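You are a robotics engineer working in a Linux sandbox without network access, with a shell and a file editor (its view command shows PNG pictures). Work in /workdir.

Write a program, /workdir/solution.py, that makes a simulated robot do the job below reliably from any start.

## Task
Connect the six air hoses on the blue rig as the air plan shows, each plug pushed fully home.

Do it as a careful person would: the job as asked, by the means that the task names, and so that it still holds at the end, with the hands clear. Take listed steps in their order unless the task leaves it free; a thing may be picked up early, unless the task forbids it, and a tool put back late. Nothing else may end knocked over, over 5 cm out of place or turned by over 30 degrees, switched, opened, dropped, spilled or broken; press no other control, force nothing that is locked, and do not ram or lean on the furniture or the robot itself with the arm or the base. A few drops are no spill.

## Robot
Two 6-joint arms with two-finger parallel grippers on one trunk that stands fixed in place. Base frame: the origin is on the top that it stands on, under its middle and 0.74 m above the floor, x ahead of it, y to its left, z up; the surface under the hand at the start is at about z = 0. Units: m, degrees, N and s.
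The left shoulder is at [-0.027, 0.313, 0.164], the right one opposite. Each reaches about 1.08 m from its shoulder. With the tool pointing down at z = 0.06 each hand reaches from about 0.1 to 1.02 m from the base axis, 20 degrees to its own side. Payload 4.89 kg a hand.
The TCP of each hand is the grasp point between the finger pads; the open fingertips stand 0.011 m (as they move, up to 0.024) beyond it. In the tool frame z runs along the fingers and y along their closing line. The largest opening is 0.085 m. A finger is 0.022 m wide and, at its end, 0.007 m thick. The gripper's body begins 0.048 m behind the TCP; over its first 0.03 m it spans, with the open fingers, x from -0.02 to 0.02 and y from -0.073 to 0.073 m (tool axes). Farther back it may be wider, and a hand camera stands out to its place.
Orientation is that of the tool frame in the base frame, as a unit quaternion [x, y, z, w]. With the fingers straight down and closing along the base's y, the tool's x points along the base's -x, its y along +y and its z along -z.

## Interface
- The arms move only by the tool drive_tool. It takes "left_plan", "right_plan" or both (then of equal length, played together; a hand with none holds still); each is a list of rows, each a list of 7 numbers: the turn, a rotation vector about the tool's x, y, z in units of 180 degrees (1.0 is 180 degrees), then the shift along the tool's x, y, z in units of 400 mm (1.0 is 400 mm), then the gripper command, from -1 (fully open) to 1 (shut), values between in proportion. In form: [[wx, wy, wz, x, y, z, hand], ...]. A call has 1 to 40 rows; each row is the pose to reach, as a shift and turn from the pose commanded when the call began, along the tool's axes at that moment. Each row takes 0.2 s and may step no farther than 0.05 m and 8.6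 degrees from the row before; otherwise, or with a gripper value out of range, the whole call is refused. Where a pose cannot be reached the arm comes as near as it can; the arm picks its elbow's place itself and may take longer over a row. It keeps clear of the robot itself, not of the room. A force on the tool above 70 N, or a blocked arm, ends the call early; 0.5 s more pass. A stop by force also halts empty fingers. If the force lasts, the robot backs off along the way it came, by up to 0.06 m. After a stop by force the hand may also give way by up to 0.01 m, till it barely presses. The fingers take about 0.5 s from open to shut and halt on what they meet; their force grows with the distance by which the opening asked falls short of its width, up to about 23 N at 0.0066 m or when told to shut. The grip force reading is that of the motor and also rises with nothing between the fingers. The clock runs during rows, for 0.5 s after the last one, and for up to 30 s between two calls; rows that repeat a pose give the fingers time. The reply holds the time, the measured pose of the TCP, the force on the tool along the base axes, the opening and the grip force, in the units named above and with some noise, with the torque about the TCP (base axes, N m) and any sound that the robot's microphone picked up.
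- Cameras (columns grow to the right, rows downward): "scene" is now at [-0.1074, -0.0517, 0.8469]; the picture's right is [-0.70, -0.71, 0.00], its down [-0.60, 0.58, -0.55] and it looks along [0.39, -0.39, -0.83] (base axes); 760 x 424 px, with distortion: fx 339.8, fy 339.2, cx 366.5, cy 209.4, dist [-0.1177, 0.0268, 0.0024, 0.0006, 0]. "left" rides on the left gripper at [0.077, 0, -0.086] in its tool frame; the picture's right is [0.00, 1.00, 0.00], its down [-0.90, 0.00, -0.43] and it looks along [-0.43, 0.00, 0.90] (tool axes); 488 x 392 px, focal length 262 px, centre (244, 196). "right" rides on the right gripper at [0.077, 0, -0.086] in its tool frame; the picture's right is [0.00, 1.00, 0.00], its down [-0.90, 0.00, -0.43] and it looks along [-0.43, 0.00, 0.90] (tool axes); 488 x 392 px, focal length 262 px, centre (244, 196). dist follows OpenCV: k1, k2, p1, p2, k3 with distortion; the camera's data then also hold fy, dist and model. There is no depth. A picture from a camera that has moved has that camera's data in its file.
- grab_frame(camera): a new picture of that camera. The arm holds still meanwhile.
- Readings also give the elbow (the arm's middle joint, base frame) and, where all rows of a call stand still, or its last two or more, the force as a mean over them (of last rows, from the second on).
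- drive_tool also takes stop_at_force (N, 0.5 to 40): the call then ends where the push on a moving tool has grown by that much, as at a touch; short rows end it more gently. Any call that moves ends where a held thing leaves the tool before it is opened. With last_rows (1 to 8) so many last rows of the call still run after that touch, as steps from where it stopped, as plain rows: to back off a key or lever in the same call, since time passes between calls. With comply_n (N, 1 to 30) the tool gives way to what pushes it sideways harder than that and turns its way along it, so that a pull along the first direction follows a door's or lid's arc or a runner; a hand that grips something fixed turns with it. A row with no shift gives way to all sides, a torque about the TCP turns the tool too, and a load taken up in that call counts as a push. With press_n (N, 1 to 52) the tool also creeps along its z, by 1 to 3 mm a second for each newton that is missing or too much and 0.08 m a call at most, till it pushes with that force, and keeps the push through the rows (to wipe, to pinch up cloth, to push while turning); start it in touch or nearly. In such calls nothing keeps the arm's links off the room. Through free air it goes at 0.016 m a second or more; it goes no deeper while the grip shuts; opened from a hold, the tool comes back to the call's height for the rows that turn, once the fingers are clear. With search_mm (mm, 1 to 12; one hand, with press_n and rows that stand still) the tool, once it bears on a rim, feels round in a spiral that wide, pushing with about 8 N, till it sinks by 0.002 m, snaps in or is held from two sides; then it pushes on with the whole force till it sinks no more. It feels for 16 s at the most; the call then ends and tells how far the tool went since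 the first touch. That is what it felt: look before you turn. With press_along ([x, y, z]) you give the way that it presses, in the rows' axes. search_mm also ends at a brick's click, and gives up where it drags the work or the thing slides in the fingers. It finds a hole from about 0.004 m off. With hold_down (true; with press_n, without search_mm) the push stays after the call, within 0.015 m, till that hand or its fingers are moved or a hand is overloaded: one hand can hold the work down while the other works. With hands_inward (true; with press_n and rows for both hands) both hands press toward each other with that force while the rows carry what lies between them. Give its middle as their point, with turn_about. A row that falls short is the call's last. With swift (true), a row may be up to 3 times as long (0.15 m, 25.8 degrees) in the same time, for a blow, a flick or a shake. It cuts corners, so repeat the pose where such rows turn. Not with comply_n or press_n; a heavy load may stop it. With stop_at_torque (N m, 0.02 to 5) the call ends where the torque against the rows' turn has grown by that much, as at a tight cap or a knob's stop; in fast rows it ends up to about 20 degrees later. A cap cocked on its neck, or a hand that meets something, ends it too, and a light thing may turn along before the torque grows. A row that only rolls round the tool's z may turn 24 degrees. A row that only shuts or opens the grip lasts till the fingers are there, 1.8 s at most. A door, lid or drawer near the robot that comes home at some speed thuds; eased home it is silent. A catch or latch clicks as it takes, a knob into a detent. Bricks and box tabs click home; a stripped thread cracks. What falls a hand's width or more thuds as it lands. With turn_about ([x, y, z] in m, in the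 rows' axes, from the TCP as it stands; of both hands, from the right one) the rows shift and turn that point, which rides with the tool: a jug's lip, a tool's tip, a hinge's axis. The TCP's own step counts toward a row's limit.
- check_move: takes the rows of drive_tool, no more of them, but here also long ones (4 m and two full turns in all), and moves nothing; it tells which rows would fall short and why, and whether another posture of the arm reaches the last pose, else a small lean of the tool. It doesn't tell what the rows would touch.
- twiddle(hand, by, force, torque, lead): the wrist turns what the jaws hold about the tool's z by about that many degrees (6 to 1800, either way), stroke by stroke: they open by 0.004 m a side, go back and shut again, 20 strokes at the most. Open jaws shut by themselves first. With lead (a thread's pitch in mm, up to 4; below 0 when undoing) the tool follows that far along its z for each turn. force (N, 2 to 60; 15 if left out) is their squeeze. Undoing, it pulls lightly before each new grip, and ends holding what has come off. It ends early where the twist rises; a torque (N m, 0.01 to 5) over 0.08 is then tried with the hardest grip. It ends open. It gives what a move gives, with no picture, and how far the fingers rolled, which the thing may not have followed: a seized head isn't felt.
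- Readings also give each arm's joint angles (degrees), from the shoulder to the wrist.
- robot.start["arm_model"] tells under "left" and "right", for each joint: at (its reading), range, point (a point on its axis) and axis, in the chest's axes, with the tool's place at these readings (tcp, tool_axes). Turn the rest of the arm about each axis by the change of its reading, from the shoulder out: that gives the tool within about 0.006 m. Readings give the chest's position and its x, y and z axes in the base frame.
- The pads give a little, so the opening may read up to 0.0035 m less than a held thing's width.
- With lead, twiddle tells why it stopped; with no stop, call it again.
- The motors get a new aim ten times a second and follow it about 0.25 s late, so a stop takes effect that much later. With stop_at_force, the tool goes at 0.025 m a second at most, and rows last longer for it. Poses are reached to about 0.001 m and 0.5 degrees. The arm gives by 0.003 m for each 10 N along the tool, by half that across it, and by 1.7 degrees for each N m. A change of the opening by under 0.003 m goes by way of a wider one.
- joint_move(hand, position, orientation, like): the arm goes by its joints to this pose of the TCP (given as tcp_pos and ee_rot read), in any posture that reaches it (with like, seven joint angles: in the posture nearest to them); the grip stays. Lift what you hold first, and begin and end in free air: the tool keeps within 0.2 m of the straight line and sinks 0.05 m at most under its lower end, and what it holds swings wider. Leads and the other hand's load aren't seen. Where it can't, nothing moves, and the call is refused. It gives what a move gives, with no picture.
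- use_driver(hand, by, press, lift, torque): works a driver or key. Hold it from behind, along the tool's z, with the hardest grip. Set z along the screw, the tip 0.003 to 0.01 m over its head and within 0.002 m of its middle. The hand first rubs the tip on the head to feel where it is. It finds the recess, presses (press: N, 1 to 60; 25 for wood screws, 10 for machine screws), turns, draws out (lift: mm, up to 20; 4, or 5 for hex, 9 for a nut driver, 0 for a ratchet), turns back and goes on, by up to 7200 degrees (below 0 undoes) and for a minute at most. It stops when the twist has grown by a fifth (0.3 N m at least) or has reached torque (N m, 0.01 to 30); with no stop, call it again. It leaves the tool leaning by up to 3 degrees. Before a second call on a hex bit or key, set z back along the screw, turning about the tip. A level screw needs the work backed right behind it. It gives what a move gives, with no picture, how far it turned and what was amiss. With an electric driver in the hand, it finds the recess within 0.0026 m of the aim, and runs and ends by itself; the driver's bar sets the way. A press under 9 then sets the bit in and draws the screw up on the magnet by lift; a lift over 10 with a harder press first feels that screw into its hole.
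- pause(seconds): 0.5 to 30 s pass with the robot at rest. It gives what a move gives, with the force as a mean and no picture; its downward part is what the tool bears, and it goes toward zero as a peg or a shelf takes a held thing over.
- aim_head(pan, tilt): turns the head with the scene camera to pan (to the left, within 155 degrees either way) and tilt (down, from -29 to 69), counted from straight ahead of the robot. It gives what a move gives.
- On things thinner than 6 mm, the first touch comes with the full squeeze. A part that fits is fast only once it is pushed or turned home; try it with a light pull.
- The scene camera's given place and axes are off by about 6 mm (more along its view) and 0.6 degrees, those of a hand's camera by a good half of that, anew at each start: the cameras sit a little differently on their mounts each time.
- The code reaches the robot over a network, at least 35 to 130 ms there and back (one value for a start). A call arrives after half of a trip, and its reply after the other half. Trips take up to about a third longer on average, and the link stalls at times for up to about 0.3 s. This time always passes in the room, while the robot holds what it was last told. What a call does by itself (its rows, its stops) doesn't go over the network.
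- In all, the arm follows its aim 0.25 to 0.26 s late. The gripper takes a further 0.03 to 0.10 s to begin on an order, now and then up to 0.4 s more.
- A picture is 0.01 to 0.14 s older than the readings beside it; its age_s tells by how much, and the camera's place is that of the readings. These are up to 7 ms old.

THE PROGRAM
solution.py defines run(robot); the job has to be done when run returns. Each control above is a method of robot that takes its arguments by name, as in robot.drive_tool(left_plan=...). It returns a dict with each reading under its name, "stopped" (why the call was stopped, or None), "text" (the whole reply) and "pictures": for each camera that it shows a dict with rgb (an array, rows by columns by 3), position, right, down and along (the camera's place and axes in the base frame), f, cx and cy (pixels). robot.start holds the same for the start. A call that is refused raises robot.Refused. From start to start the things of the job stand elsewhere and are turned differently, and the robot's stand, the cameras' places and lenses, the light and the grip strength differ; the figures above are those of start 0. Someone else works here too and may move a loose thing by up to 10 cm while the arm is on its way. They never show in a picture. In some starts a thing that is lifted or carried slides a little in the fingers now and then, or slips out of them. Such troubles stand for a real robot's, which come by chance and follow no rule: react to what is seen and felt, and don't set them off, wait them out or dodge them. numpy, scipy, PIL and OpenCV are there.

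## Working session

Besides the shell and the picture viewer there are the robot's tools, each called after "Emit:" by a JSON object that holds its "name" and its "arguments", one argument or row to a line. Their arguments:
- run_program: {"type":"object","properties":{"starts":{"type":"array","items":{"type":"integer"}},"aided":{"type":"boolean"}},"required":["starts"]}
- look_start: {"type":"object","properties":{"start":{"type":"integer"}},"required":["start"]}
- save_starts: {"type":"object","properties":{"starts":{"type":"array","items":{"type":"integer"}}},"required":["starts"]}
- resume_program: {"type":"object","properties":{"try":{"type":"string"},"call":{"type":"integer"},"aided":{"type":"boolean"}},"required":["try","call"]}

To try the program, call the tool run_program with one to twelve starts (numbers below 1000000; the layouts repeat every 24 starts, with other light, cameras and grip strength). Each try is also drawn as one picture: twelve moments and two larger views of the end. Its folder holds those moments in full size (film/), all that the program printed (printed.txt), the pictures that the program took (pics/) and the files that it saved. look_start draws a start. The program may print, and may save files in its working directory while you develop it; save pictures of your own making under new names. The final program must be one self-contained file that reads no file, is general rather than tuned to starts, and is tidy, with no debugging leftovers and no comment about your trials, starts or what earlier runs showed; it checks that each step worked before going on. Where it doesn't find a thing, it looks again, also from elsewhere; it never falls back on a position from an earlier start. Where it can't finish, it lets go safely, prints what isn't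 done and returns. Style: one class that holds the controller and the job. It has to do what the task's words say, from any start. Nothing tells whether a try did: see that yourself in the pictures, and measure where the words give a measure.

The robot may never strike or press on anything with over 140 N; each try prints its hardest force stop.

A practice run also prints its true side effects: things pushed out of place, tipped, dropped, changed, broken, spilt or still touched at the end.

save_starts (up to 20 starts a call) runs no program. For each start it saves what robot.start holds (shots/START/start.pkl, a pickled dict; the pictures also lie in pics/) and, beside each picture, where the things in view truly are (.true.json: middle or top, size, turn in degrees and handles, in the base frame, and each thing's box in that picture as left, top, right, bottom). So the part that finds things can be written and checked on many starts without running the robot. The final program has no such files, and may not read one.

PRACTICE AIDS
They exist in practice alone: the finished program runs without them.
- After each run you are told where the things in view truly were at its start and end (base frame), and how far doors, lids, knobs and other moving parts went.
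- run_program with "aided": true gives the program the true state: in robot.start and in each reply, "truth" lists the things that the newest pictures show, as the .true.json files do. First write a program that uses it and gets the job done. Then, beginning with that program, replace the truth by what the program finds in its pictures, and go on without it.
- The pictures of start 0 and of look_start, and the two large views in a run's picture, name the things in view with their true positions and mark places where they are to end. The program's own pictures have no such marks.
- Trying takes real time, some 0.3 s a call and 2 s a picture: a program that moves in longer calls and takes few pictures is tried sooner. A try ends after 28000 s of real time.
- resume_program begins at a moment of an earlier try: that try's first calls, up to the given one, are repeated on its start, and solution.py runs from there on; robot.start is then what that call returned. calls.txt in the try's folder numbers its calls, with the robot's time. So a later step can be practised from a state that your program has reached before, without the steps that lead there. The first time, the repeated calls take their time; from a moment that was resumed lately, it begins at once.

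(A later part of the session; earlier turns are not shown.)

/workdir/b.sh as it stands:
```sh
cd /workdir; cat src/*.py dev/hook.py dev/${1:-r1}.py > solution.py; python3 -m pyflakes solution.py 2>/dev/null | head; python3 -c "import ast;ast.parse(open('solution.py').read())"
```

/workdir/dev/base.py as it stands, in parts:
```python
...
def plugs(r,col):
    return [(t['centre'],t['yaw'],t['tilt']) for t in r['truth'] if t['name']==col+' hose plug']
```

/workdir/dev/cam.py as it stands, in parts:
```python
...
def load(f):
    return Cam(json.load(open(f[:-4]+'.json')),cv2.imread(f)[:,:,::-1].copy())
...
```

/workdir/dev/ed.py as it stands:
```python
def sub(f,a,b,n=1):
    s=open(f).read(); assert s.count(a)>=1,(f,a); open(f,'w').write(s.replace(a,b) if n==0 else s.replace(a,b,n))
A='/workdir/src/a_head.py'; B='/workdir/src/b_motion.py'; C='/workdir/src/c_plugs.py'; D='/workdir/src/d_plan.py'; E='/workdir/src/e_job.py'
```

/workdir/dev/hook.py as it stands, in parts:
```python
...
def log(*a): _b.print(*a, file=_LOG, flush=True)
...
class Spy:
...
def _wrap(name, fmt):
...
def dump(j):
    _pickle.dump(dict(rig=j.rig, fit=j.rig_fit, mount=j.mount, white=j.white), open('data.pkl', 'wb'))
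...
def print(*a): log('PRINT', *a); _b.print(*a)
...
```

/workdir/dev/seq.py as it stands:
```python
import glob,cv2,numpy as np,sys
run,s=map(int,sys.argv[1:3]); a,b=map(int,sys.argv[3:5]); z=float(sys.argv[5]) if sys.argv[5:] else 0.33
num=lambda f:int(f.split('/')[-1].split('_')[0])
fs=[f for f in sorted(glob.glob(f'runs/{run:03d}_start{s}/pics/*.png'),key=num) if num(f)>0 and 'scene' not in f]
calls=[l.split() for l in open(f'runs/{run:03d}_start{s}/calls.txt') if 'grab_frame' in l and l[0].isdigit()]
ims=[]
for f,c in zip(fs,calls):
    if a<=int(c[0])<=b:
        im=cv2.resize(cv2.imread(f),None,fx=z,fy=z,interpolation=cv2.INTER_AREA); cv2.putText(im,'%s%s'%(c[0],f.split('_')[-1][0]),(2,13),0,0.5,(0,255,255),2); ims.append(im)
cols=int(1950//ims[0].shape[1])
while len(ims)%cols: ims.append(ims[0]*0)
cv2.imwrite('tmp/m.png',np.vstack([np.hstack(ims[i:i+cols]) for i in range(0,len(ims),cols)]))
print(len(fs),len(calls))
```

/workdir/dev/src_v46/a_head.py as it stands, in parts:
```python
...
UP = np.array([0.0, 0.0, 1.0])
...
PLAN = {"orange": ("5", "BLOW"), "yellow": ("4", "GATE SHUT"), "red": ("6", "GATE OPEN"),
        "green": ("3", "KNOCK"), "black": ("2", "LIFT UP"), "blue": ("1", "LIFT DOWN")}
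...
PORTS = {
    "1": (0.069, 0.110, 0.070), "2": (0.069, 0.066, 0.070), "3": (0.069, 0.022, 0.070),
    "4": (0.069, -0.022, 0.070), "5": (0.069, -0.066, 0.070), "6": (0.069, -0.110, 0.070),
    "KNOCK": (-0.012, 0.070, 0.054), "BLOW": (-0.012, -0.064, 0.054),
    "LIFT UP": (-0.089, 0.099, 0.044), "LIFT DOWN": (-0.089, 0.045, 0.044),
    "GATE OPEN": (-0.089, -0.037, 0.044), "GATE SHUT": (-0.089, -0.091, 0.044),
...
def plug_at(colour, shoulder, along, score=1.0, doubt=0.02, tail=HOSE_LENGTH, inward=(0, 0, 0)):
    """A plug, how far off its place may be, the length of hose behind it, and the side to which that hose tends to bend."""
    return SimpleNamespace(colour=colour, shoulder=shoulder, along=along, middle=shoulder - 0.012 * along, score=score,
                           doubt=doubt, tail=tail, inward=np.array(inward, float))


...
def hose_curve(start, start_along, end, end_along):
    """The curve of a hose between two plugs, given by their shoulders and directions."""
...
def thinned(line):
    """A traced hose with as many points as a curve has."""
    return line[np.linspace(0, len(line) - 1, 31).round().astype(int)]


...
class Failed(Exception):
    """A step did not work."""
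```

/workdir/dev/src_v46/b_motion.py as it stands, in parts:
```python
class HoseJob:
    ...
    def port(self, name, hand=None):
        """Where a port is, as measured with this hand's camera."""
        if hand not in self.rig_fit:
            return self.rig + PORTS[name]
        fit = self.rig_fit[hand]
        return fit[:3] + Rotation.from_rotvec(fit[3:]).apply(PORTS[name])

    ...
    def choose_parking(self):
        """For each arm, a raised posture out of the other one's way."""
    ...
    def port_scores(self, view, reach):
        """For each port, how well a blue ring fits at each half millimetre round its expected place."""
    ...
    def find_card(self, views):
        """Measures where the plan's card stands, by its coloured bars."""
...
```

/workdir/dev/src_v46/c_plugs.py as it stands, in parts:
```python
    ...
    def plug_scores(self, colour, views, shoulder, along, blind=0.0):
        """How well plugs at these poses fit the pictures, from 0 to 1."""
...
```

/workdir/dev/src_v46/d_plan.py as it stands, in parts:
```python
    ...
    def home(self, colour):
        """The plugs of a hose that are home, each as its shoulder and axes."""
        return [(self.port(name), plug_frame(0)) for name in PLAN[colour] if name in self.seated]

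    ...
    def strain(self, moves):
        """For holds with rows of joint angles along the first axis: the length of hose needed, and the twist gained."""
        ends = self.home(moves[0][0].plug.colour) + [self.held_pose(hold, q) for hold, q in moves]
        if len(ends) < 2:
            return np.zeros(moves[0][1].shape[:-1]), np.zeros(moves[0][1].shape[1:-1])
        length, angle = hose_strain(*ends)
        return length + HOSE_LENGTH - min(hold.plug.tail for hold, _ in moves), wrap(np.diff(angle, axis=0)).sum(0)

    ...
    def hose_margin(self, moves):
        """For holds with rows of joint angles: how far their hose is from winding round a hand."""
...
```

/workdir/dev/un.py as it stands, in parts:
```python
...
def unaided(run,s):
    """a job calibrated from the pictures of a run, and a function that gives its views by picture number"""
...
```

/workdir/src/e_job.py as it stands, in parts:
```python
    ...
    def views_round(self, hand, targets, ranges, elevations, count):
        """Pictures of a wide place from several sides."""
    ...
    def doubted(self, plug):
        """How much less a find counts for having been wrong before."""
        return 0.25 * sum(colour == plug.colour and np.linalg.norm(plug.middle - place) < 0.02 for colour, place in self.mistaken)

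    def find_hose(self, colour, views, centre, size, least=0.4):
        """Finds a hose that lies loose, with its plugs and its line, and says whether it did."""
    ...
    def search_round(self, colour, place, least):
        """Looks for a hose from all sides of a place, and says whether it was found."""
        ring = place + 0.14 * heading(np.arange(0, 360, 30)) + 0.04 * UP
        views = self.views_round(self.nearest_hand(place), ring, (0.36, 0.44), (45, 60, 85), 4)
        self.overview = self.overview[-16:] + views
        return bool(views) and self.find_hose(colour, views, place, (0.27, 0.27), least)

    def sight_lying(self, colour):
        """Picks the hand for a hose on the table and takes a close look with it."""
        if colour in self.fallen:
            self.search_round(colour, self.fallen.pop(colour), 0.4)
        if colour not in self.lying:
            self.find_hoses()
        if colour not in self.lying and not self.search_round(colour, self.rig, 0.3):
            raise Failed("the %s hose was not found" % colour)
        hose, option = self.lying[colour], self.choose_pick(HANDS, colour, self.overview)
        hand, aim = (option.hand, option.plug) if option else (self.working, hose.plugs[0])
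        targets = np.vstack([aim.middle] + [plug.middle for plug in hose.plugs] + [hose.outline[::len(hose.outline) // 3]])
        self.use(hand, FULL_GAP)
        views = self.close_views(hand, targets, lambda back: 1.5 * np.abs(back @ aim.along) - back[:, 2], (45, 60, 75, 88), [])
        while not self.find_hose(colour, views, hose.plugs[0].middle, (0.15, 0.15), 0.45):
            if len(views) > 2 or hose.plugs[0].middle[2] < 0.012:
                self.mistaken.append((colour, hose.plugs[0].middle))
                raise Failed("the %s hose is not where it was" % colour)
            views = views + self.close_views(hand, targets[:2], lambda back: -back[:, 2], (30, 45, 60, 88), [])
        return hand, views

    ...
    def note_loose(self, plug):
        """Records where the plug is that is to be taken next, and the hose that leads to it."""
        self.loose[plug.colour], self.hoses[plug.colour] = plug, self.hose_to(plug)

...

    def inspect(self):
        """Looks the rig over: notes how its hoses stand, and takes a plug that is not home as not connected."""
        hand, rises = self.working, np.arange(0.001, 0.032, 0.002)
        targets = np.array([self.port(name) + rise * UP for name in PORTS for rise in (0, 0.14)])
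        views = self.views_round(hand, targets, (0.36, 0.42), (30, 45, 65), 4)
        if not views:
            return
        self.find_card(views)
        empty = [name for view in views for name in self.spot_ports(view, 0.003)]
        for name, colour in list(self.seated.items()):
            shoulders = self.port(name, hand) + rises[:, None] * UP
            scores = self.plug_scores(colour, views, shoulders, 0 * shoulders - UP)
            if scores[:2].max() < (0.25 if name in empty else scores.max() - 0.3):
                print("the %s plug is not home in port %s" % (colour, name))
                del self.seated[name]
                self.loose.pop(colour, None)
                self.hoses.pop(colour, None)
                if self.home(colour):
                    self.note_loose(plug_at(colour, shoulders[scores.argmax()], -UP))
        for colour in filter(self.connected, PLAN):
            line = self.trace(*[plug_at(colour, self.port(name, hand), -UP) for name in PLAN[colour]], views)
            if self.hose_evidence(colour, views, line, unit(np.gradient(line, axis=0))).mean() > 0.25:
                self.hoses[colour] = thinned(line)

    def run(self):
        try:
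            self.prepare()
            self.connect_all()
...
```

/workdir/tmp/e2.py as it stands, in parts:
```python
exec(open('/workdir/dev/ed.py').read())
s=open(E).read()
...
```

View /workdir/tmp/m.png

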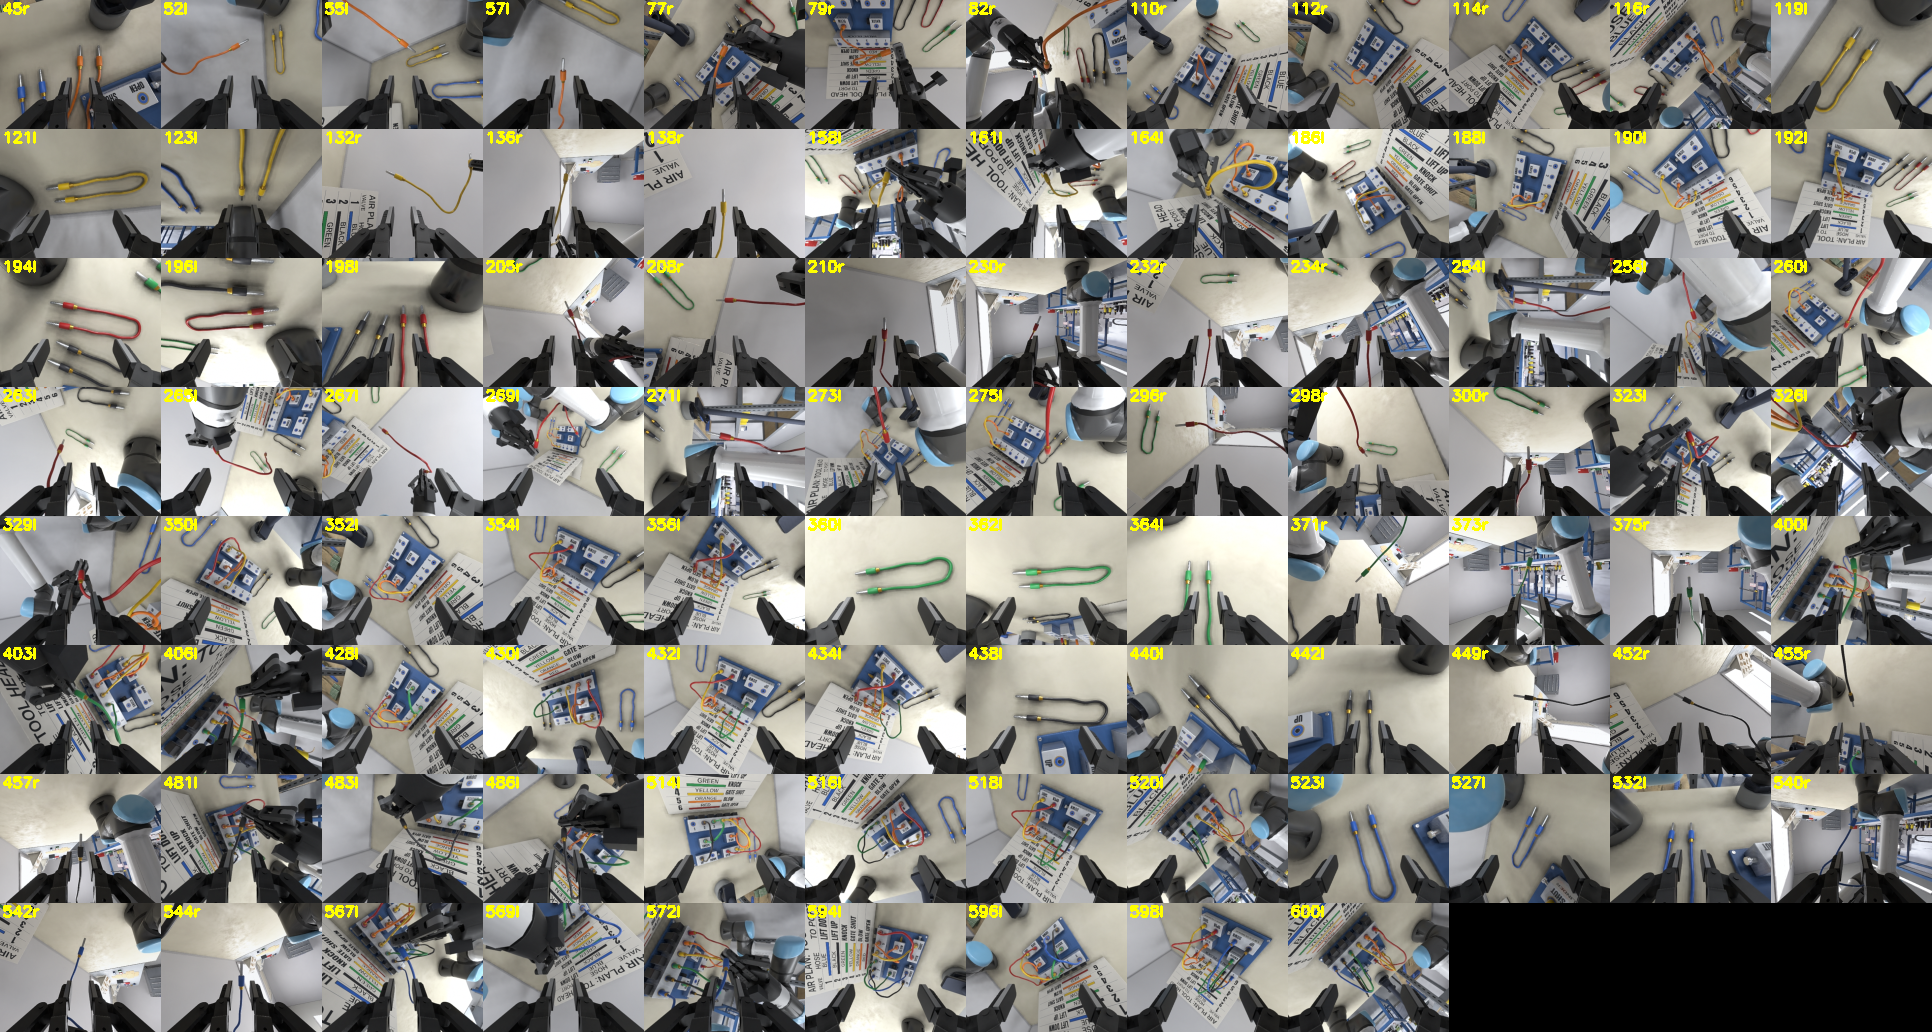

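```bash
cd /workdir; python3 - <<'EOF'
exec(open('/workdir/dev/ed.py').read())
s=open(E).read()
a=s.index("    def inspect(self):"); b=s.index("        for colour in filter(self.connected, PLAN):")
s=s[:a]+'''    def seat_scores(self, name, shoulders, views):
        """How plainly the best picture shows a plug home in its port, and how well all show it at each of these places."""
        together, *single = [self.plug_scores(self.seated[name], some, shoulders, 0 * shoulders - UP)
                             for some in [views] + [[view] for view in views]]
        return np.max(single, 0)[:2].max(), together

    def check_seat(self, name, views):
        """Takes a plug as not connected unless it shows home in its port; in doubt, the hand looks closer."""
        colour, shoulders = self.seated[name], self.port(name, self.working) + np.outer(np.arange(0.001, 0.032, 0.002), UP)
        plain, scores = self.seat_scores(name, shoulders, views)
        if plain < 0.5 or scores.max() > scores[:2].max() + 0.2:
            views = views + self.views_round(self.working, shoulders[[0, -1]], (0.26, 0.33), (30, 45, 65), 3)
            plain, scores = self.seat_scores(name, shoulders, views)
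        bare = max(self.port_scores(view, 0.003)[name].max() for view in views) if plain < 0.4 else 0
        raised = scores.max() > scores[:2].max() + 0.3
        if raised or plain < np.interp(bare, (0.6, 0.8), (0.15, 0.4)):
            print("the %s plug is not home in port %s" % (colour, name))
            del self.seated[name]
            self.loose.pop(colour, None)
            self.hoses.pop(colour, None)
            if raised and self.home(colour):
                self.note_loose(plug_at(colour, shoulders[scores.argmax()], -UP))

    def inspect(self):
        """Looks the rig over: checks every plug, and notes how the hoses and the card stand."""
        hand, targets = self.working, np.array([self.port(name) + rise * UP for name in PORTS for rise in (0, 0.14)])
        views = self.views_round(hand, targets, (0.36, 0.42), (30, 45, 65), 4)
        if not views:
            return
        self.find_card(views)
'''+s[b:]
open(E,'w').write(s)
sub(E, """                self.hoses[colour] = thinned(line)

    def run(self):""", """                self.hoses[colour] = thinned(line)
        for name in list(self.seated):
            self.check_seat(name, views)

    def run(self):""")
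sub(E, """        return bool(views) and self.find_hose(colour, views, place, (0.27, 0.27), least)
""", """        return bool(views) and self.find_hose(colour, views, place, (0.33, 0.27), least)

    def search_table(self, colour):
        \"\"\"Looks for a hose on the rig and then all along the table, till it shows plainly; else takes the likeliest find.\"\"\"
        def merit(hose):
            return hose.plugs[0].score - self.doubted(hose.plugs[0])

        finds = []
        for y in np.r_[np.arange(self.rig[1], 0.7, 0.35), self.rig[1] - 0.3]:
            if self.search_round(colour, np.array([self.rig[0], y, 0]), 0.3):
                finds.append(self.lying[colour])
                if merit(finds[-1]) > 0.6:
                    break
        if not finds:
            raise Failed("the %s hose was not found" % colour)
        self.lying[colour] = max(finds, key=merit)
""")
sub(E, """        if colour not in self.lying and not self.search_round(colour, self.rig, 0.3):
            raise Failed("the %s hose was not found" % colour)
""", """        if colour not in self.lying or self.doubted(self.lying[colour].plugs[0]):
            self.search_table(colour)
""")
EOF
sed -n 150,200p dev/hook.py; cat dev/r1.py; ls dev
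```

```text
    d['overview'] = [v.n for v in s.overview]
    d['state'] = {k: v for k, v in s.state.items() if k != 'pictures'}
    _pickle.dump(d, open('state%04d.pkl' % s.robot.n, 'wb'))


_wrap('wedged', lambda s, r, *a: str(r))
_wrap('hold_card', lambda s, r, *a: 'F %s %s' % (s.state['left_contact_force'], s.state['right_contact_force']))
_wrap('pull_free', lambda s, r, *a: str(r))
_wrap('search_round', lambda s, r, *a: str(r))
def run(robot):
    import traceback
    robot = Spy(robot); j = HoseJob(robot)
    try:
        j.run()
    except (Exception, KeyboardInterrupt): log(traceback.format_exc())
    finally: dump(j)
    log('done %.0f s' % (_time.time() - robot.t0), j.seated)
b1.py
b2.py
ba.py
base.py
cam.py
core1.py
d.py
d_job_old.py
e1.py
e2.py
ed.py
f1.py
hook.py
kin.py
logp.py
m0.py
m1.py
mont.py
o1.py
o2.py
o3.py
o4.py
p1.py
p2.py
p3.py
p4.py
p5.py
press_card.py
q1.py
q2.py
q3.py
q4.py
r1.py
r2.py
r3.py
r4.py
r5.py
s1.py
seq.py
sh2.py
sheet.py
src_v23
src_v27
src_v31
src_v34
src_v35
src_v39
src_v40
src_v43
src_v45
src_v46
t1.py
t12.py
t13.py
t2.py
t3.py
t4.py
t5.py
t6.py
u1.py
u10.py
u2.py
u3.py
u4.py
u5.py
u6.py
u7.py
u8.py
u9.py
un.py
v1.py
v2.py
v3.py
ver.py
ver2.py
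x1.py
x2.py
x3.py
x4.py
x5.py
x6.py
x7.py
```

```bash
cd /workdir; python3 - <<'EOF'
exec(open('/workdir/dev/ed.py').read())
sub(E,"np.arange(self.rig[1], 0.7, 0.35)","np.arange(self.rig[1], 0.55, 0.35)")
EOF
cat dev/r5.py; python3 dev/seq.py 46 55 150 900 0.3
```

```text
RESUME_RUNS = [31]
def begin(robot):
    robot = Spy(robot); j = HoseJob(robot); restore(j, *find_resume(robot))
    for h in HANDS: j.aim[h] = j.pose(h)
    return robot, j
def feel(j, h):
    j.state = j.robot.pause(seconds=0.6); p, r = j.pose(h)
    F = np.array(j.state.get(h + '_mean force', j.state[h + '_contact_force'])); T = np.array(j.state[h + '_wrist_torque'])
    log('feel', p, 'F', F, 'tool F', F @ r, 'T', T @ r, 'line', np.cross(F @ r, T @ r) / (F @ F))
def run(robot):
    import traceback
    robot, j = begin(robot)
    try:
        h = j.working if j.gap[j.working] < 0.03 and j.gap[j.working] > 0 else OTHER[j.working]
        h = min(HANDS, key=lambda h: j.pose(h)[0][2]); log(h, j.pose(h), j.state['text'])
        feel(j, h); log(j.state['text']); j.look(h)
        o = OTHER[h]
        if o not in j.held:
            j.gap[o] = FULL_GAP; views = []; c = j.pose(h)[0] - 0.05 * j.pose(h)[1][:, 2]
            for k in range(4):
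                v = j.look_at(o, c, (0.25, 0.3), (10, 25, 40), lambda back, _: sum(3 * ramp(back @ unit(v.pos - c), 0.5, 1) for v in views), 0.03)
                views.append(v)
    except (Exception, KeyboardInterrupt): log(traceback.format_exc())
    dump(j); log('done')
442 442
```

View /workdir/tmp/m.png

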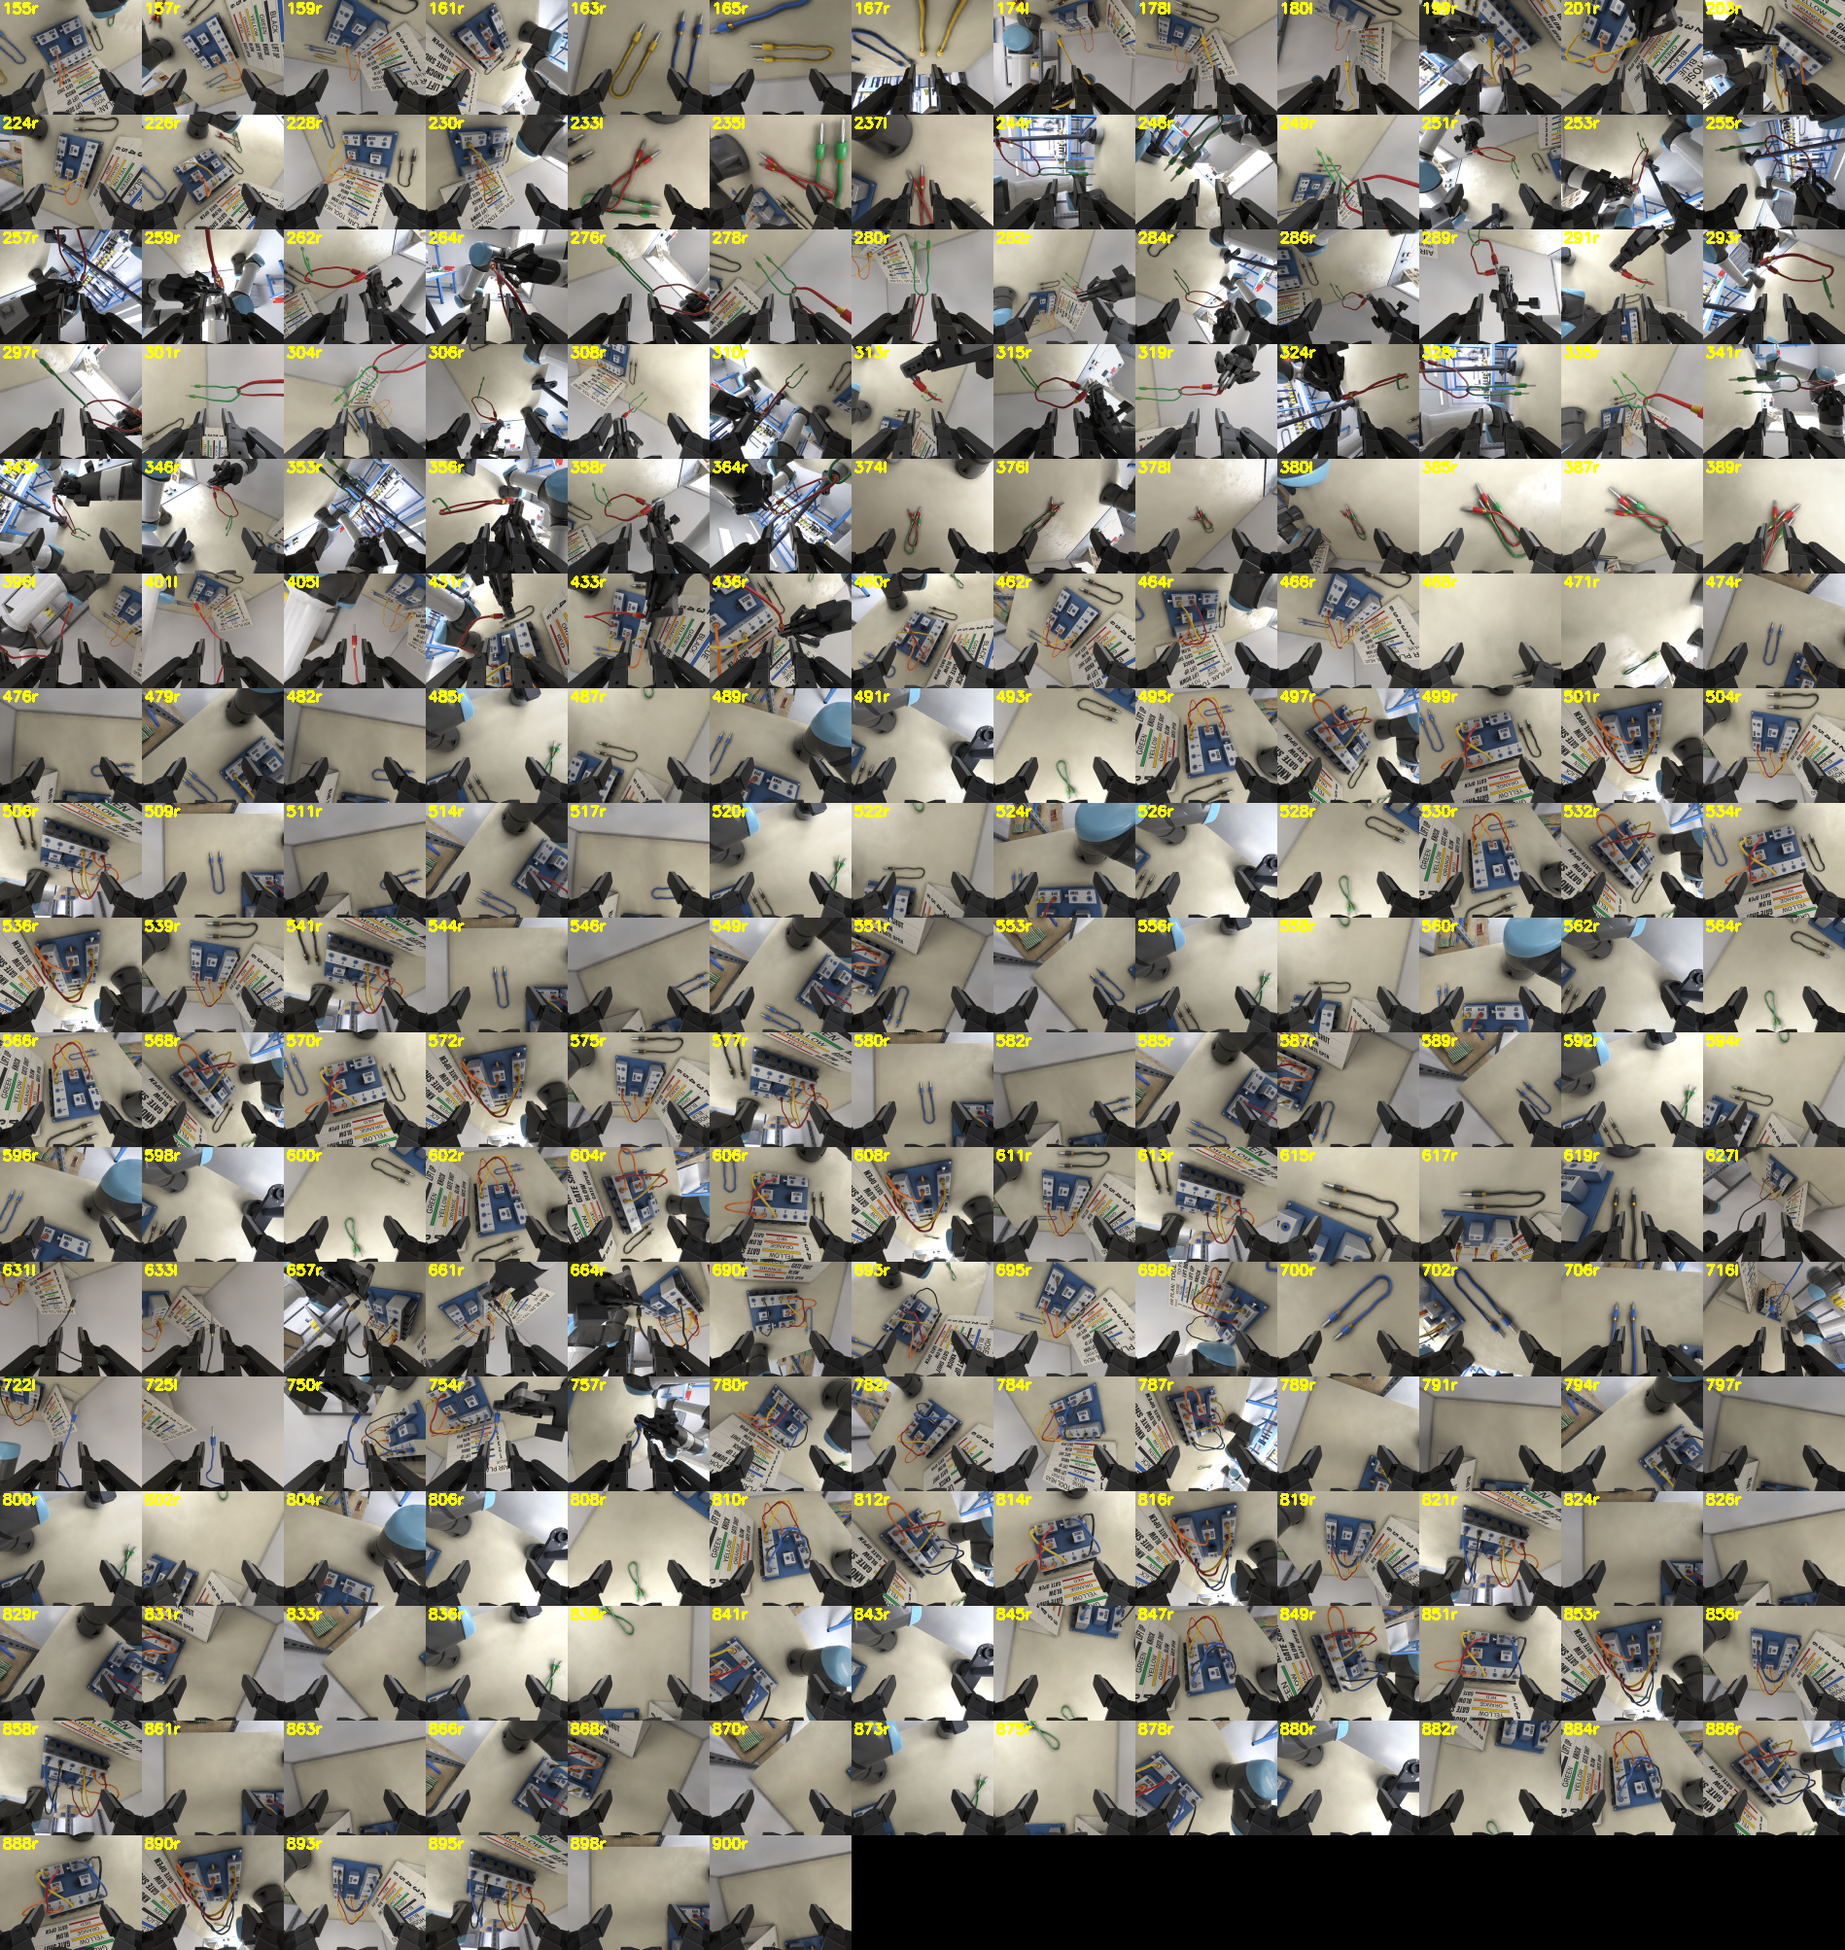

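```bash
cd /workdir; cat > tmp/mk.py <<'EOF'
exec(open('/workdir/dev/un.py').read())
for s in (50,55):
    j,F,V=unaided(46,s); ns=list(F)
    j.find_card([V(n) for n in ns[:16]]); print(s,j.rig,j.card.place,j.card.doubt,list(j.rig_fit))
    pickle.dump(dict(rig=j.rig,rig_fit=j.rig_fit,mount=j.mount,white=j.white,card=j.card),open(f'tmp/inj{s}.pkl','wb'))
EOF
python3 tmp/mk.py
cat > dev/r6.py <<'EOF'
def run(robot):
    import traceback
    robot = Spy(robot); j = HoseJob(robot)
    s = 50 if robot.start['time'] > 2200 else 55
    vars(j).update(_pickle.load(open('/workdir/tmp/inj%d.pkl' % s, 'rb')))
    j.choose_parking(); j.working = 'right'
    for c in list(PLAN)[:6 if s == 50 else 3]:
        for n in PLAN[c]: j.seated[n] = c
        j.hoses[c] = hose_curve(j.port(PLAN[c][0]), -UP, j.port(PLAN[c][1]), -UP)
    def prepare():
        j.inspect()
        if s == 50: j.failures['red'] = 9
    j.prepare = prepare
    try:
        j.run()
    except (Exception, KeyboardInterrupt): log(traceback.format_exc())
    finally: dump(j)
    log('done %.0f s' % (_time.time() - robot.t0), j.seated)
EOF
cat >> dev/hook.py <<'EOF'
_wrap('seat_scores', lambda s, r, n, sh, v: '%s %d views plain %.2f home %.2f best %.2f' % (n, len(v), r[0], r[1][:2].max(), r[1].max()))
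_plan_carry = HoseJob.plan_carry
def plan_carry(s, entries):
    r = _plan_carry(s, entries); moves = [(s.held[h], q) for h, q in r[1].items()]; m = s.hose_margin(moves); need = s.strain(moves)[0]
    log('  PLAN steps %d hose margin ends %.3f %.3f min %.3f need max %.3f twist %.0f' % (len(m), m[0], m[-1], m.min(), need.max(), np.degrees(r[2])))
    _pickle.dump((r[1], dict(s.held), dict(s.seated)), open('carry%04d.pkl' % s.robot.n, 'wb')); return r
HoseJob.plan_carry = plan_carry
EOF
sed -i "s/^_wrap('seat_scores'.*/_seat = HoseJob.seat_scores\ndef seat_scores(s, n, sh, v):\n    r = _seat(s, n, sh, v)\n    if r[0] < 0.5 or len(v) > 4: log('  SEAT %s %d views plain %.2f home %.2f best %.2f' % (n, len(v), r[0], r[1][:2].max(), r[1].max()))\n    return r\nHoseJob.seat_scores = seat_scores/" dev/hook.py
sh b.sh r6; sed -n 466p runs/046_start55/calls.txt; grep -n "^46[4-8] " runs/046_start55/calls.txt
```

```text
50 [ 0.3539 -0.5601  0.    ] [ 0.4839 -0.5441 -0.    ] 0.004 ['right', 'left']
55 [ 0.3534 -0.5605  0.    ] [ 0.5034 -0.5905 -0.    ] 0.004 ['right', 'left']
466 1645.0 s grab_frame
464:464 1636.7 s grab_frame
465:465 1645.0 s drive_tool
466:466 1645.0 s grab_frame
467:467 1654.2 s drive_tool
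468:468 1654.2 s grab_frame
```

Emit:
{"name": "resume_program", "arguments": {
  "try": "046_start50",
  "call": 691,
  "aided": true
}}

```text
start 50: the program ran to its end; ended at 2236 s after 0 calls; force stops 0; side effects: none; picture: runs/047_start50/film.png
truly, at the start (base frame, m): blue air hose middle [0.263, -0.802, 0.004]; blue hose plug middle [0.171, -0.744, 0.007], turned -110.0 degrees; blue hose plug middle [0.155, -0.787, 0.007], turned -110.0 degrees; black air hose middle [0.293, -0.334, 0.009]; black hose plug middle [0.184, -0.338, 0.007], turned -76.0 degrees; black hose plug middle [0.195, -0.382, 0.007], turned -76.0 degrees; green air hose middle [0.364, -0.155, 0.004]; green hose plug middle [0.255, -0.14, 0.007], turned -86.0 degrees; green hose plug middle [0.259, -0.186, 0.007], turned -86.0 degrees; yellow air hose middle [0.325, -0.943, 0.004]; yellow hose plug middle [0.228, -0.893, 0.007], turned -105.0 degrees; yellow hose plug middle [0.216, -0.937, 0.007], turned -105.0 degrees; orange air hose middle [0.433, -0.761, 0.004]; orange hose plug middle [0.334, -0.753, 0.007], turned -84.0 degrees; orange hose plug middle [0.337, -0.796, 0.008], turned -85.0 degrees; red air hose middle [0.412, -0.328, 0.004]
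truly, at the end (base frame, m): blue air hose middle [0.337, -0.481, 0.156]; blue hose plug middle [0.265, -0.515, 0.045], turned -10.0 degrees; blue hose plug middle [0.423, -0.45, 0.071], turned -7.0 degrees; black air hose middle [0.344, -0.501, 0.151]; black hose plug middle [0.265, -0.461, 0.045], turned 5.0 degrees; black hose plug middle [0.423, -0.494, 0.071], turned -72.0 degrees; green air hose middle [0.367, -0.508, 0.166]; green hose plug middle [0.342, -0.49, 0.055], turned -35.0 degrees; green hose plug middle [0.423, -0.538, 0.071], turned -58.0 degrees; yellow air hose middle [0.349, -0.649, 0.134]; yellow hose plug middle [0.265, -0.651, 0.045], turned 47.0 degrees; yellow hose plug middle [0.423, -0.582, 0.071], turned 21.0 degrees; orange air hose middle [0.364, -0.653, 0.129]; orange hose plug middle [0.342, -0.624, 0.055], turned -1.0 degrees; orange hose plug middle [0.423, -0.626, 0.071], turned 18.0 degrees; red air hose middle [0.346, -0.629, 0.148]
```

```bash
cd /workdir; cat runs/047_start50/log.txt | tail -20; ls -la --time-style=full-iso runs/047_start50 tmp/inj55.pkl solution.py | head -20
```

```text
== inspect #0
Traceback (most recent call last):
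  File "solution.py", line 2422, in run
    j.run()
    ~~~~~^^
  File "solution.py", line 2225, in run
    self.prepare()
    ~~~~~~~~~~~~^^
  File "solution.py", line 2418, in prepare
    j.inspect()
    ~~~~~~~~~^^
  File "solution.py", line 2326, in inspect
    log('== inspect #%d' % s.robot.n); save_state(s); n = len(VIEWS); seated = dict(s.seated); _inspect(s)
                                       ~~~~~~~~~~^^^
  File "solution.py", line 2389, in save_state
    _pickle.dump(d, open('state%04d.pkl' % s.robot.n, 'wb'))
    ~~~~~~~~~~~~^^^^^^^^^^^^^^^^^^^^^^^^^^^^^^^^^^^^^^^^^^^^
AttributeError: Can't get local object 'run.<locals>.prepare'

done 0 s {'5': 'orange', 'BLOW': 'orange', '4': 'yellow', 'GATE SHUT': 'yellow', '6': 'red', 'GATE OPEN': 'red', '3': 'green', 'KNOCK': 'green', '2': 'black', 'LIFT UP': 'black', '1': 'blue', 'LIFT DOWN': 'blue'}
-rw-r--r-- 1 agent agent 139446 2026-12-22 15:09:01.494594880 +0000 solution.py
-rw-r--r-- 1 agent agent   1203 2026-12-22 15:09:01.336982389 +0000 tmp/inj55.pkl

runs/047_start50:
total 1572
drwxr-xr-x   4 agent agent    4096 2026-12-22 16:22:58.879704933 +0000 .
drwxr-xr-x 153 agent agent    4096 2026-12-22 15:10:13.395545378 +0000 ..
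-rw-r--r--   1 agent agent   16125 1970-01-01 00:00:00.000000000 +0000 calls.txt
-rw-r--r--   1 agent agent     799 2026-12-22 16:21:46.493527326 +0000 data.pkl
drwxr-xr-x   2 agent agent    4096 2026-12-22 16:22:58.863704933 +0000 film
-rw-r--r--   1 agent agent 1421523 1970-01-01 00:00:00.000000000 +0000 film.png
-rw-r--r--   1 agent agent     916 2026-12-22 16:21:46.493527326 +0000 log.txt
drwxr-xr-x   2 agent agent    4096 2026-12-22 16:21:46.366889553 +0000 pics
-rw-r--r--   1 agent agent       0 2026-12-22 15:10:13.962675550 +0000 printed.txt
-rw-r--r--   1 agent agent  139446 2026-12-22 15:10:13.401551644 +0000 solution.py
-rw-r--r--   1 agent agent       0 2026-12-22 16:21:46.487702287 +0000 state0000.pkl
-rw-r--r--   1 agent agent       0 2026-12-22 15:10:14.403545415 +0000 views.pkl
```

```bash
cd /workdir; python3 - <<'EOF'
s=open('dev/r6.py').read()
s=s.replace("""    def prepare():
        j.inspect()
        if s == 50: j.failures['red'] = 9
    j.prepare = prepare
""","""    j.failures['red'] = 9
    HoseJob.prepare = lambda j: j.inspect()
""")
open('dev/r6.py','w').write(s)
EOF
sh b.sh r6; cat dev/r6.py
```

```text
def run(robot):
    import traceback
    robot = Spy(robot); j = HoseJob(robot)
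    s = 50 if robot.start['time'] > 2200 else 55
    vars(j).update(_pickle.load(open('/workdir/tmp/inj%d.pkl' % s, 'rb')))
    j.choose_parking(); j.working = 'right'
    for c in list(PLAN)[:6 if s == 50 else 3]:
        for n in PLAN[c]: j.seated[n] = c
        j.hoses[c] = hose_curve(j.port(PLAN[c][0]), -UP, j.port(PLAN[c][1]), -UP)
    j.failures['red'] = 9
    HoseJob.prepare = lambda j: j.inspect()
    try:
        j.run()
    except (Exception, KeyboardInterrupt): log(traceback.format_exc())
    finally: dump(j)
    log('done %.0f s' % (_time.time() - robot.t0), j.seated)
```

Emit:
{"name": "resume_program", "arguments": {
  "try": "046_start50",
  "call": 691,
  "aided": true
}}

```text
start 50: the program ran to its end; ended at 2368 s after 56 calls; force stops 0; side effects: none; picture: runs/048_start50/film.png
truly, at the start (base frame, m): blue air hose middle [0.263, -0.802, 0.004]; blue hose plug middle [0.171, -0.744, 0.007], turned -110.0 degrees; blue hose plug middle [0.155, -0.787, 0.007], turned -110.0 degrees; black air hose middle [0.293, -0.334, 0.009]; black hose plug middle [0.184, -0.338, 0.007], turned -76.0 degrees; black hose plug middle [0.195, -0.382, 0.007], turned -76.0 degrees; green air hose middle [0.364, -0.155, 0.004]; green hose plug middle [0.255, -0.14, 0.007], turned -86.0 degrees; green hose plug middle [0.259, -0.186, 0.007], turned -86.0 degrees; yellow air hose middle [0.325, -0.943, 0.004]; yellow hose plug middle [0.228, -0.893, 0.007], turned -105.0 degrees; yellow hose plug middle [0.216, -0.937, 0.007], turned -105.0 degrees; orange air hose middle [0.433, -0.761, 0.004]; orange hose plug middle [0.334, -0.753, 0.007], turned -84.0 degrees; orange hose plug middle [0.337, -0.796, 0.008], turned -85.0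 degrees; red air hose middle [0.412, -0.328, 0.004]
truly, at the end (base frame, m): blue air hose middle [0.337, -0.481, 0.156]; blue hose plug middle [0.423, -0.45, 0.071], turned -7.0 degrees; black air hose middle [0.344, -0.501, 0.151]; black hose plug middle [0.423, -0.494, 0.071], turned -72.0 degrees; green air hose middle [0.367, -0.508, 0.166]; green hose plug middle [0.423, -0.538, 0.071], turned -58.0 degrees; yellow air hose middle [0.345, -0.646, 0.139]; yellow hose plug middle [0.265, -0.651, 0.045], turned 47.0 degrees
the red plug is not home in port 6
all six hoses are connected
```

```bash
cd /workdir; cut -c1-230 runs/048_start50/log.txt | tail -70
```

```text
== inspect #0
  SEAT 6 4 views plain 0.00 home 0.00 best 0.02
  SEAT 6 7 views plain 0.05 home 0.02 best 0.04
PRINT the red plug is not home in port 6
CHECK ['6'] views [2, 4, 6, 8, 10, 12, 14] {}
== red #14 t 2261
  find_plugs #22 red:  (1 s)
  find_plugs #22 red: [ 0.486  -0.6604  0.0789] [ 0.69 -0.21 -0.69] 0.50 (1 s)
  find_plugs #22 red:  (0 s)
  choose_pick #22 red r sleeve lean40 f-1 c0.06 from344 fitter right (0 s)
  find_plugs #27 red: [ 0.4853 -0.6608  0.0792] [ 0.67 -0.2  -0.71] 0.97 | [ 0.49   -0.6888  0.0905] [ 0.66 -0.59 -0.47] 0.49 (0 s)
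  sight_plug #27 [25, 27] truth [] (1 s)
  choose_pick #27 red r sleeve lean40 f-1 c3.78 from231 fitter right (0 s)
  take #33 r sleeve lean40 f-1 c3.78 from231 gap 0.014 (0 s)
== red #33 t 2310
  PLAN steps 21 hose margin ends 0.030 0.028 min 0.028 need max 0.277 twist -47
  carry #35 c0.14 (0 of 12) ('6',) r [ 0.424 -0.67   0.171] [-0. -0. -1.] twist -47 (0 s)
PECK 6 r sleeve lean40 f-1 c3.78 from231 True [[-0.8, 0.4, 2.1], [-0.8, 0.4, 7.0]] alpha 3/1.0
   #39 right rows 4 t 2325 F [-1.3, 1.4, 3.6] gap 0.014 {'stop_at_force': 15} 
PRESS from 16.2 h -4.1 F -3 stop SNAP g14.0 | h -5.3 F 19 g13.9 True
  push_home #44 6 True (0 s)
== inspect #47
CHECK [] views [49, 51, 53, 55] {}
  set_down #55  (0 s)
PRINT all six hoses are connected
done 204 s {'5': 'orange', 'BLOW': 'orange', '4': 'yellow', 'GATE SHUT': 'yellow', 'GATE OPEN': 'red', '3': 'green', 'KNOCK': 'green', '2': 'black', 'LIFT UP': 'black', '1': 'blue', 'LIFT DOWN': 'blue', '6': 'red'}
```

```bash
cd /workdir && cp -r src dev/src_v49 && cat src/*.py > solution.py && python3 -c "import ast;ast.parse(open('solution.py').read());print('ok')" && wc -l solution.py && grep -n "open(\|pickle\|truth\|np.load\|imwrite\|\.save" solution.py; diff -r dev/src_v46 src
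```

```text
ok
2237 solution.py
diff -r dev/src_v46/e_job.py src/e_job.py
113c113,128
<         return bool(views) and self.find_hose(colour, views, place, (0.27, 0.27), least)
---
>         return bool(views) and self.find_hose(colour, views, place, (0.33, 0.27), least)
> 
>     def search_table(self, colour):
>         """Looks for a hose on the rig and then all along the table, till it shows plainly; else takes the likeliest find."""
>         def merit(hose):
>             return hose.plugs[0].score - self.doubted(hose.plugs[0])
> 
>         finds = []
>         for y in np.r_[np.arange(self.rig[1], 0.55, 0.35), self.rig[1] - 0.3]:
>             if self.search_round(colour, np.array([self.rig[0], y, 0]), 0.3):
>                 finds.append(self.lying[colour])
>                 if merit(finds[-1]) > 0.6:
>                     break
>         if not finds:
>             raise Failed("the %s hose was not found" % colour)
>         self.lying[colour] = max(finds, key=merit)
121,122c136,137
<         if colour not in self.lying and not self.search_round(colour, self.rig, 0.3):
<             raise Failed("the %s hose was not found" % colour)
---
>         if colour not in self.lying or self.doubted(self.lying[colour].plugs[0]):
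>             self.search_table(colour)
643a659,681
>     def seat_scores(self, name, shoulders, views):
>         """How plainly the best picture shows a plug home in its port, and how well all show it at each of these places."""
>         together, *single = [self.plug_scores(self.seated[name], some, shoulders, 0 * shoulders - UP)
>                              for some in [views] + [[view] for view in views]]
>         return np.max(single, 0)[:2].max(), together
> 
>     def check_seat(self, name, views):
>         """Takes a plug as not connected unless it shows home in its port; in doubt, the hand looks closer."""
>         colour, shoulders = self.seated[name], self.port(name, self.working) + np.outer(np.arange(0.001, 0.032, 0.002), UP)
>         plain, scores = self.seat_scores(name, shoulders, views)
>         if plain < 0.5 or scores.max() > scores[:2].max() + 0.2:
>             views = views + self.views_round(self.working, shoulders[[0, -1]], (0.26, 0.33), (30, 45, 65), 3)
>             plain, scores = self.seat_scores(name, shoulders, views)
>         bare = max(self.port_scores(view, 0.003)[name].max() for view in views) if plain < 0.4 else 0
>         raised = scores.max() > scores[:2].max() + 0.3
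>         if raised or plain < np.interp(bare, (0.6, 0.8), (0.15, 0.4)):
>             print("the %s plug is not home in port %s" % (colour, name))
>             del self.seated[name]
>             self.loose.pop(colour, None)
>             self.hoses.pop(colour, None)
>             if raised and self.home(colour):
>                 self.note_loose(plug_at(colour, shoulders[scores.argmax()], -UP))
> 
645,647c683,684
<         """Looks the rig over: notes how its hoses stand, and takes a plug that is not home as not connected."""
<         hand, rises = self.working, np.arange(0.001, 0.032, 0.002)
<         targets = np.array([self.port(name) + rise * UP for name in PORTS for rise in (0, 0.14)])
---
>         """Looks the rig over: checks every plug, and notes how the hoses and the card stand."""
>         hand, targets = self.working, np.array([self.port(name) + rise * UP for name in PORTS for rise in (0, 0.14)])
652,662d688
<         empty = [name for view in views for name in self.spot_ports(view, 0.003)]
<         for name, colour in list(self.seated.items()):
<             shoulders = self.port(name, hand) + rises[:, None] * UP
<             scores = self.plug_scores(colour, views, shoulders, 0 * shoulders - UP)
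<             if scores[:2].max() < (0.25 if name in empty else scores.max() - 0.3):
<                 print("the %s plug is not home in port %s" % (colour, name))
<                 del self.seated[name]
<                 self.loose.pop(colour, None)
<                 self.hoses.pop(colour, None)
<                 if self.home(colour):
<                     self.note_loose(plug_at(colour, shoulders[scores.argmax()], -UP))
666a693,694
>         for name in list(self.seated):
>             self.check_seat(name, views)
```

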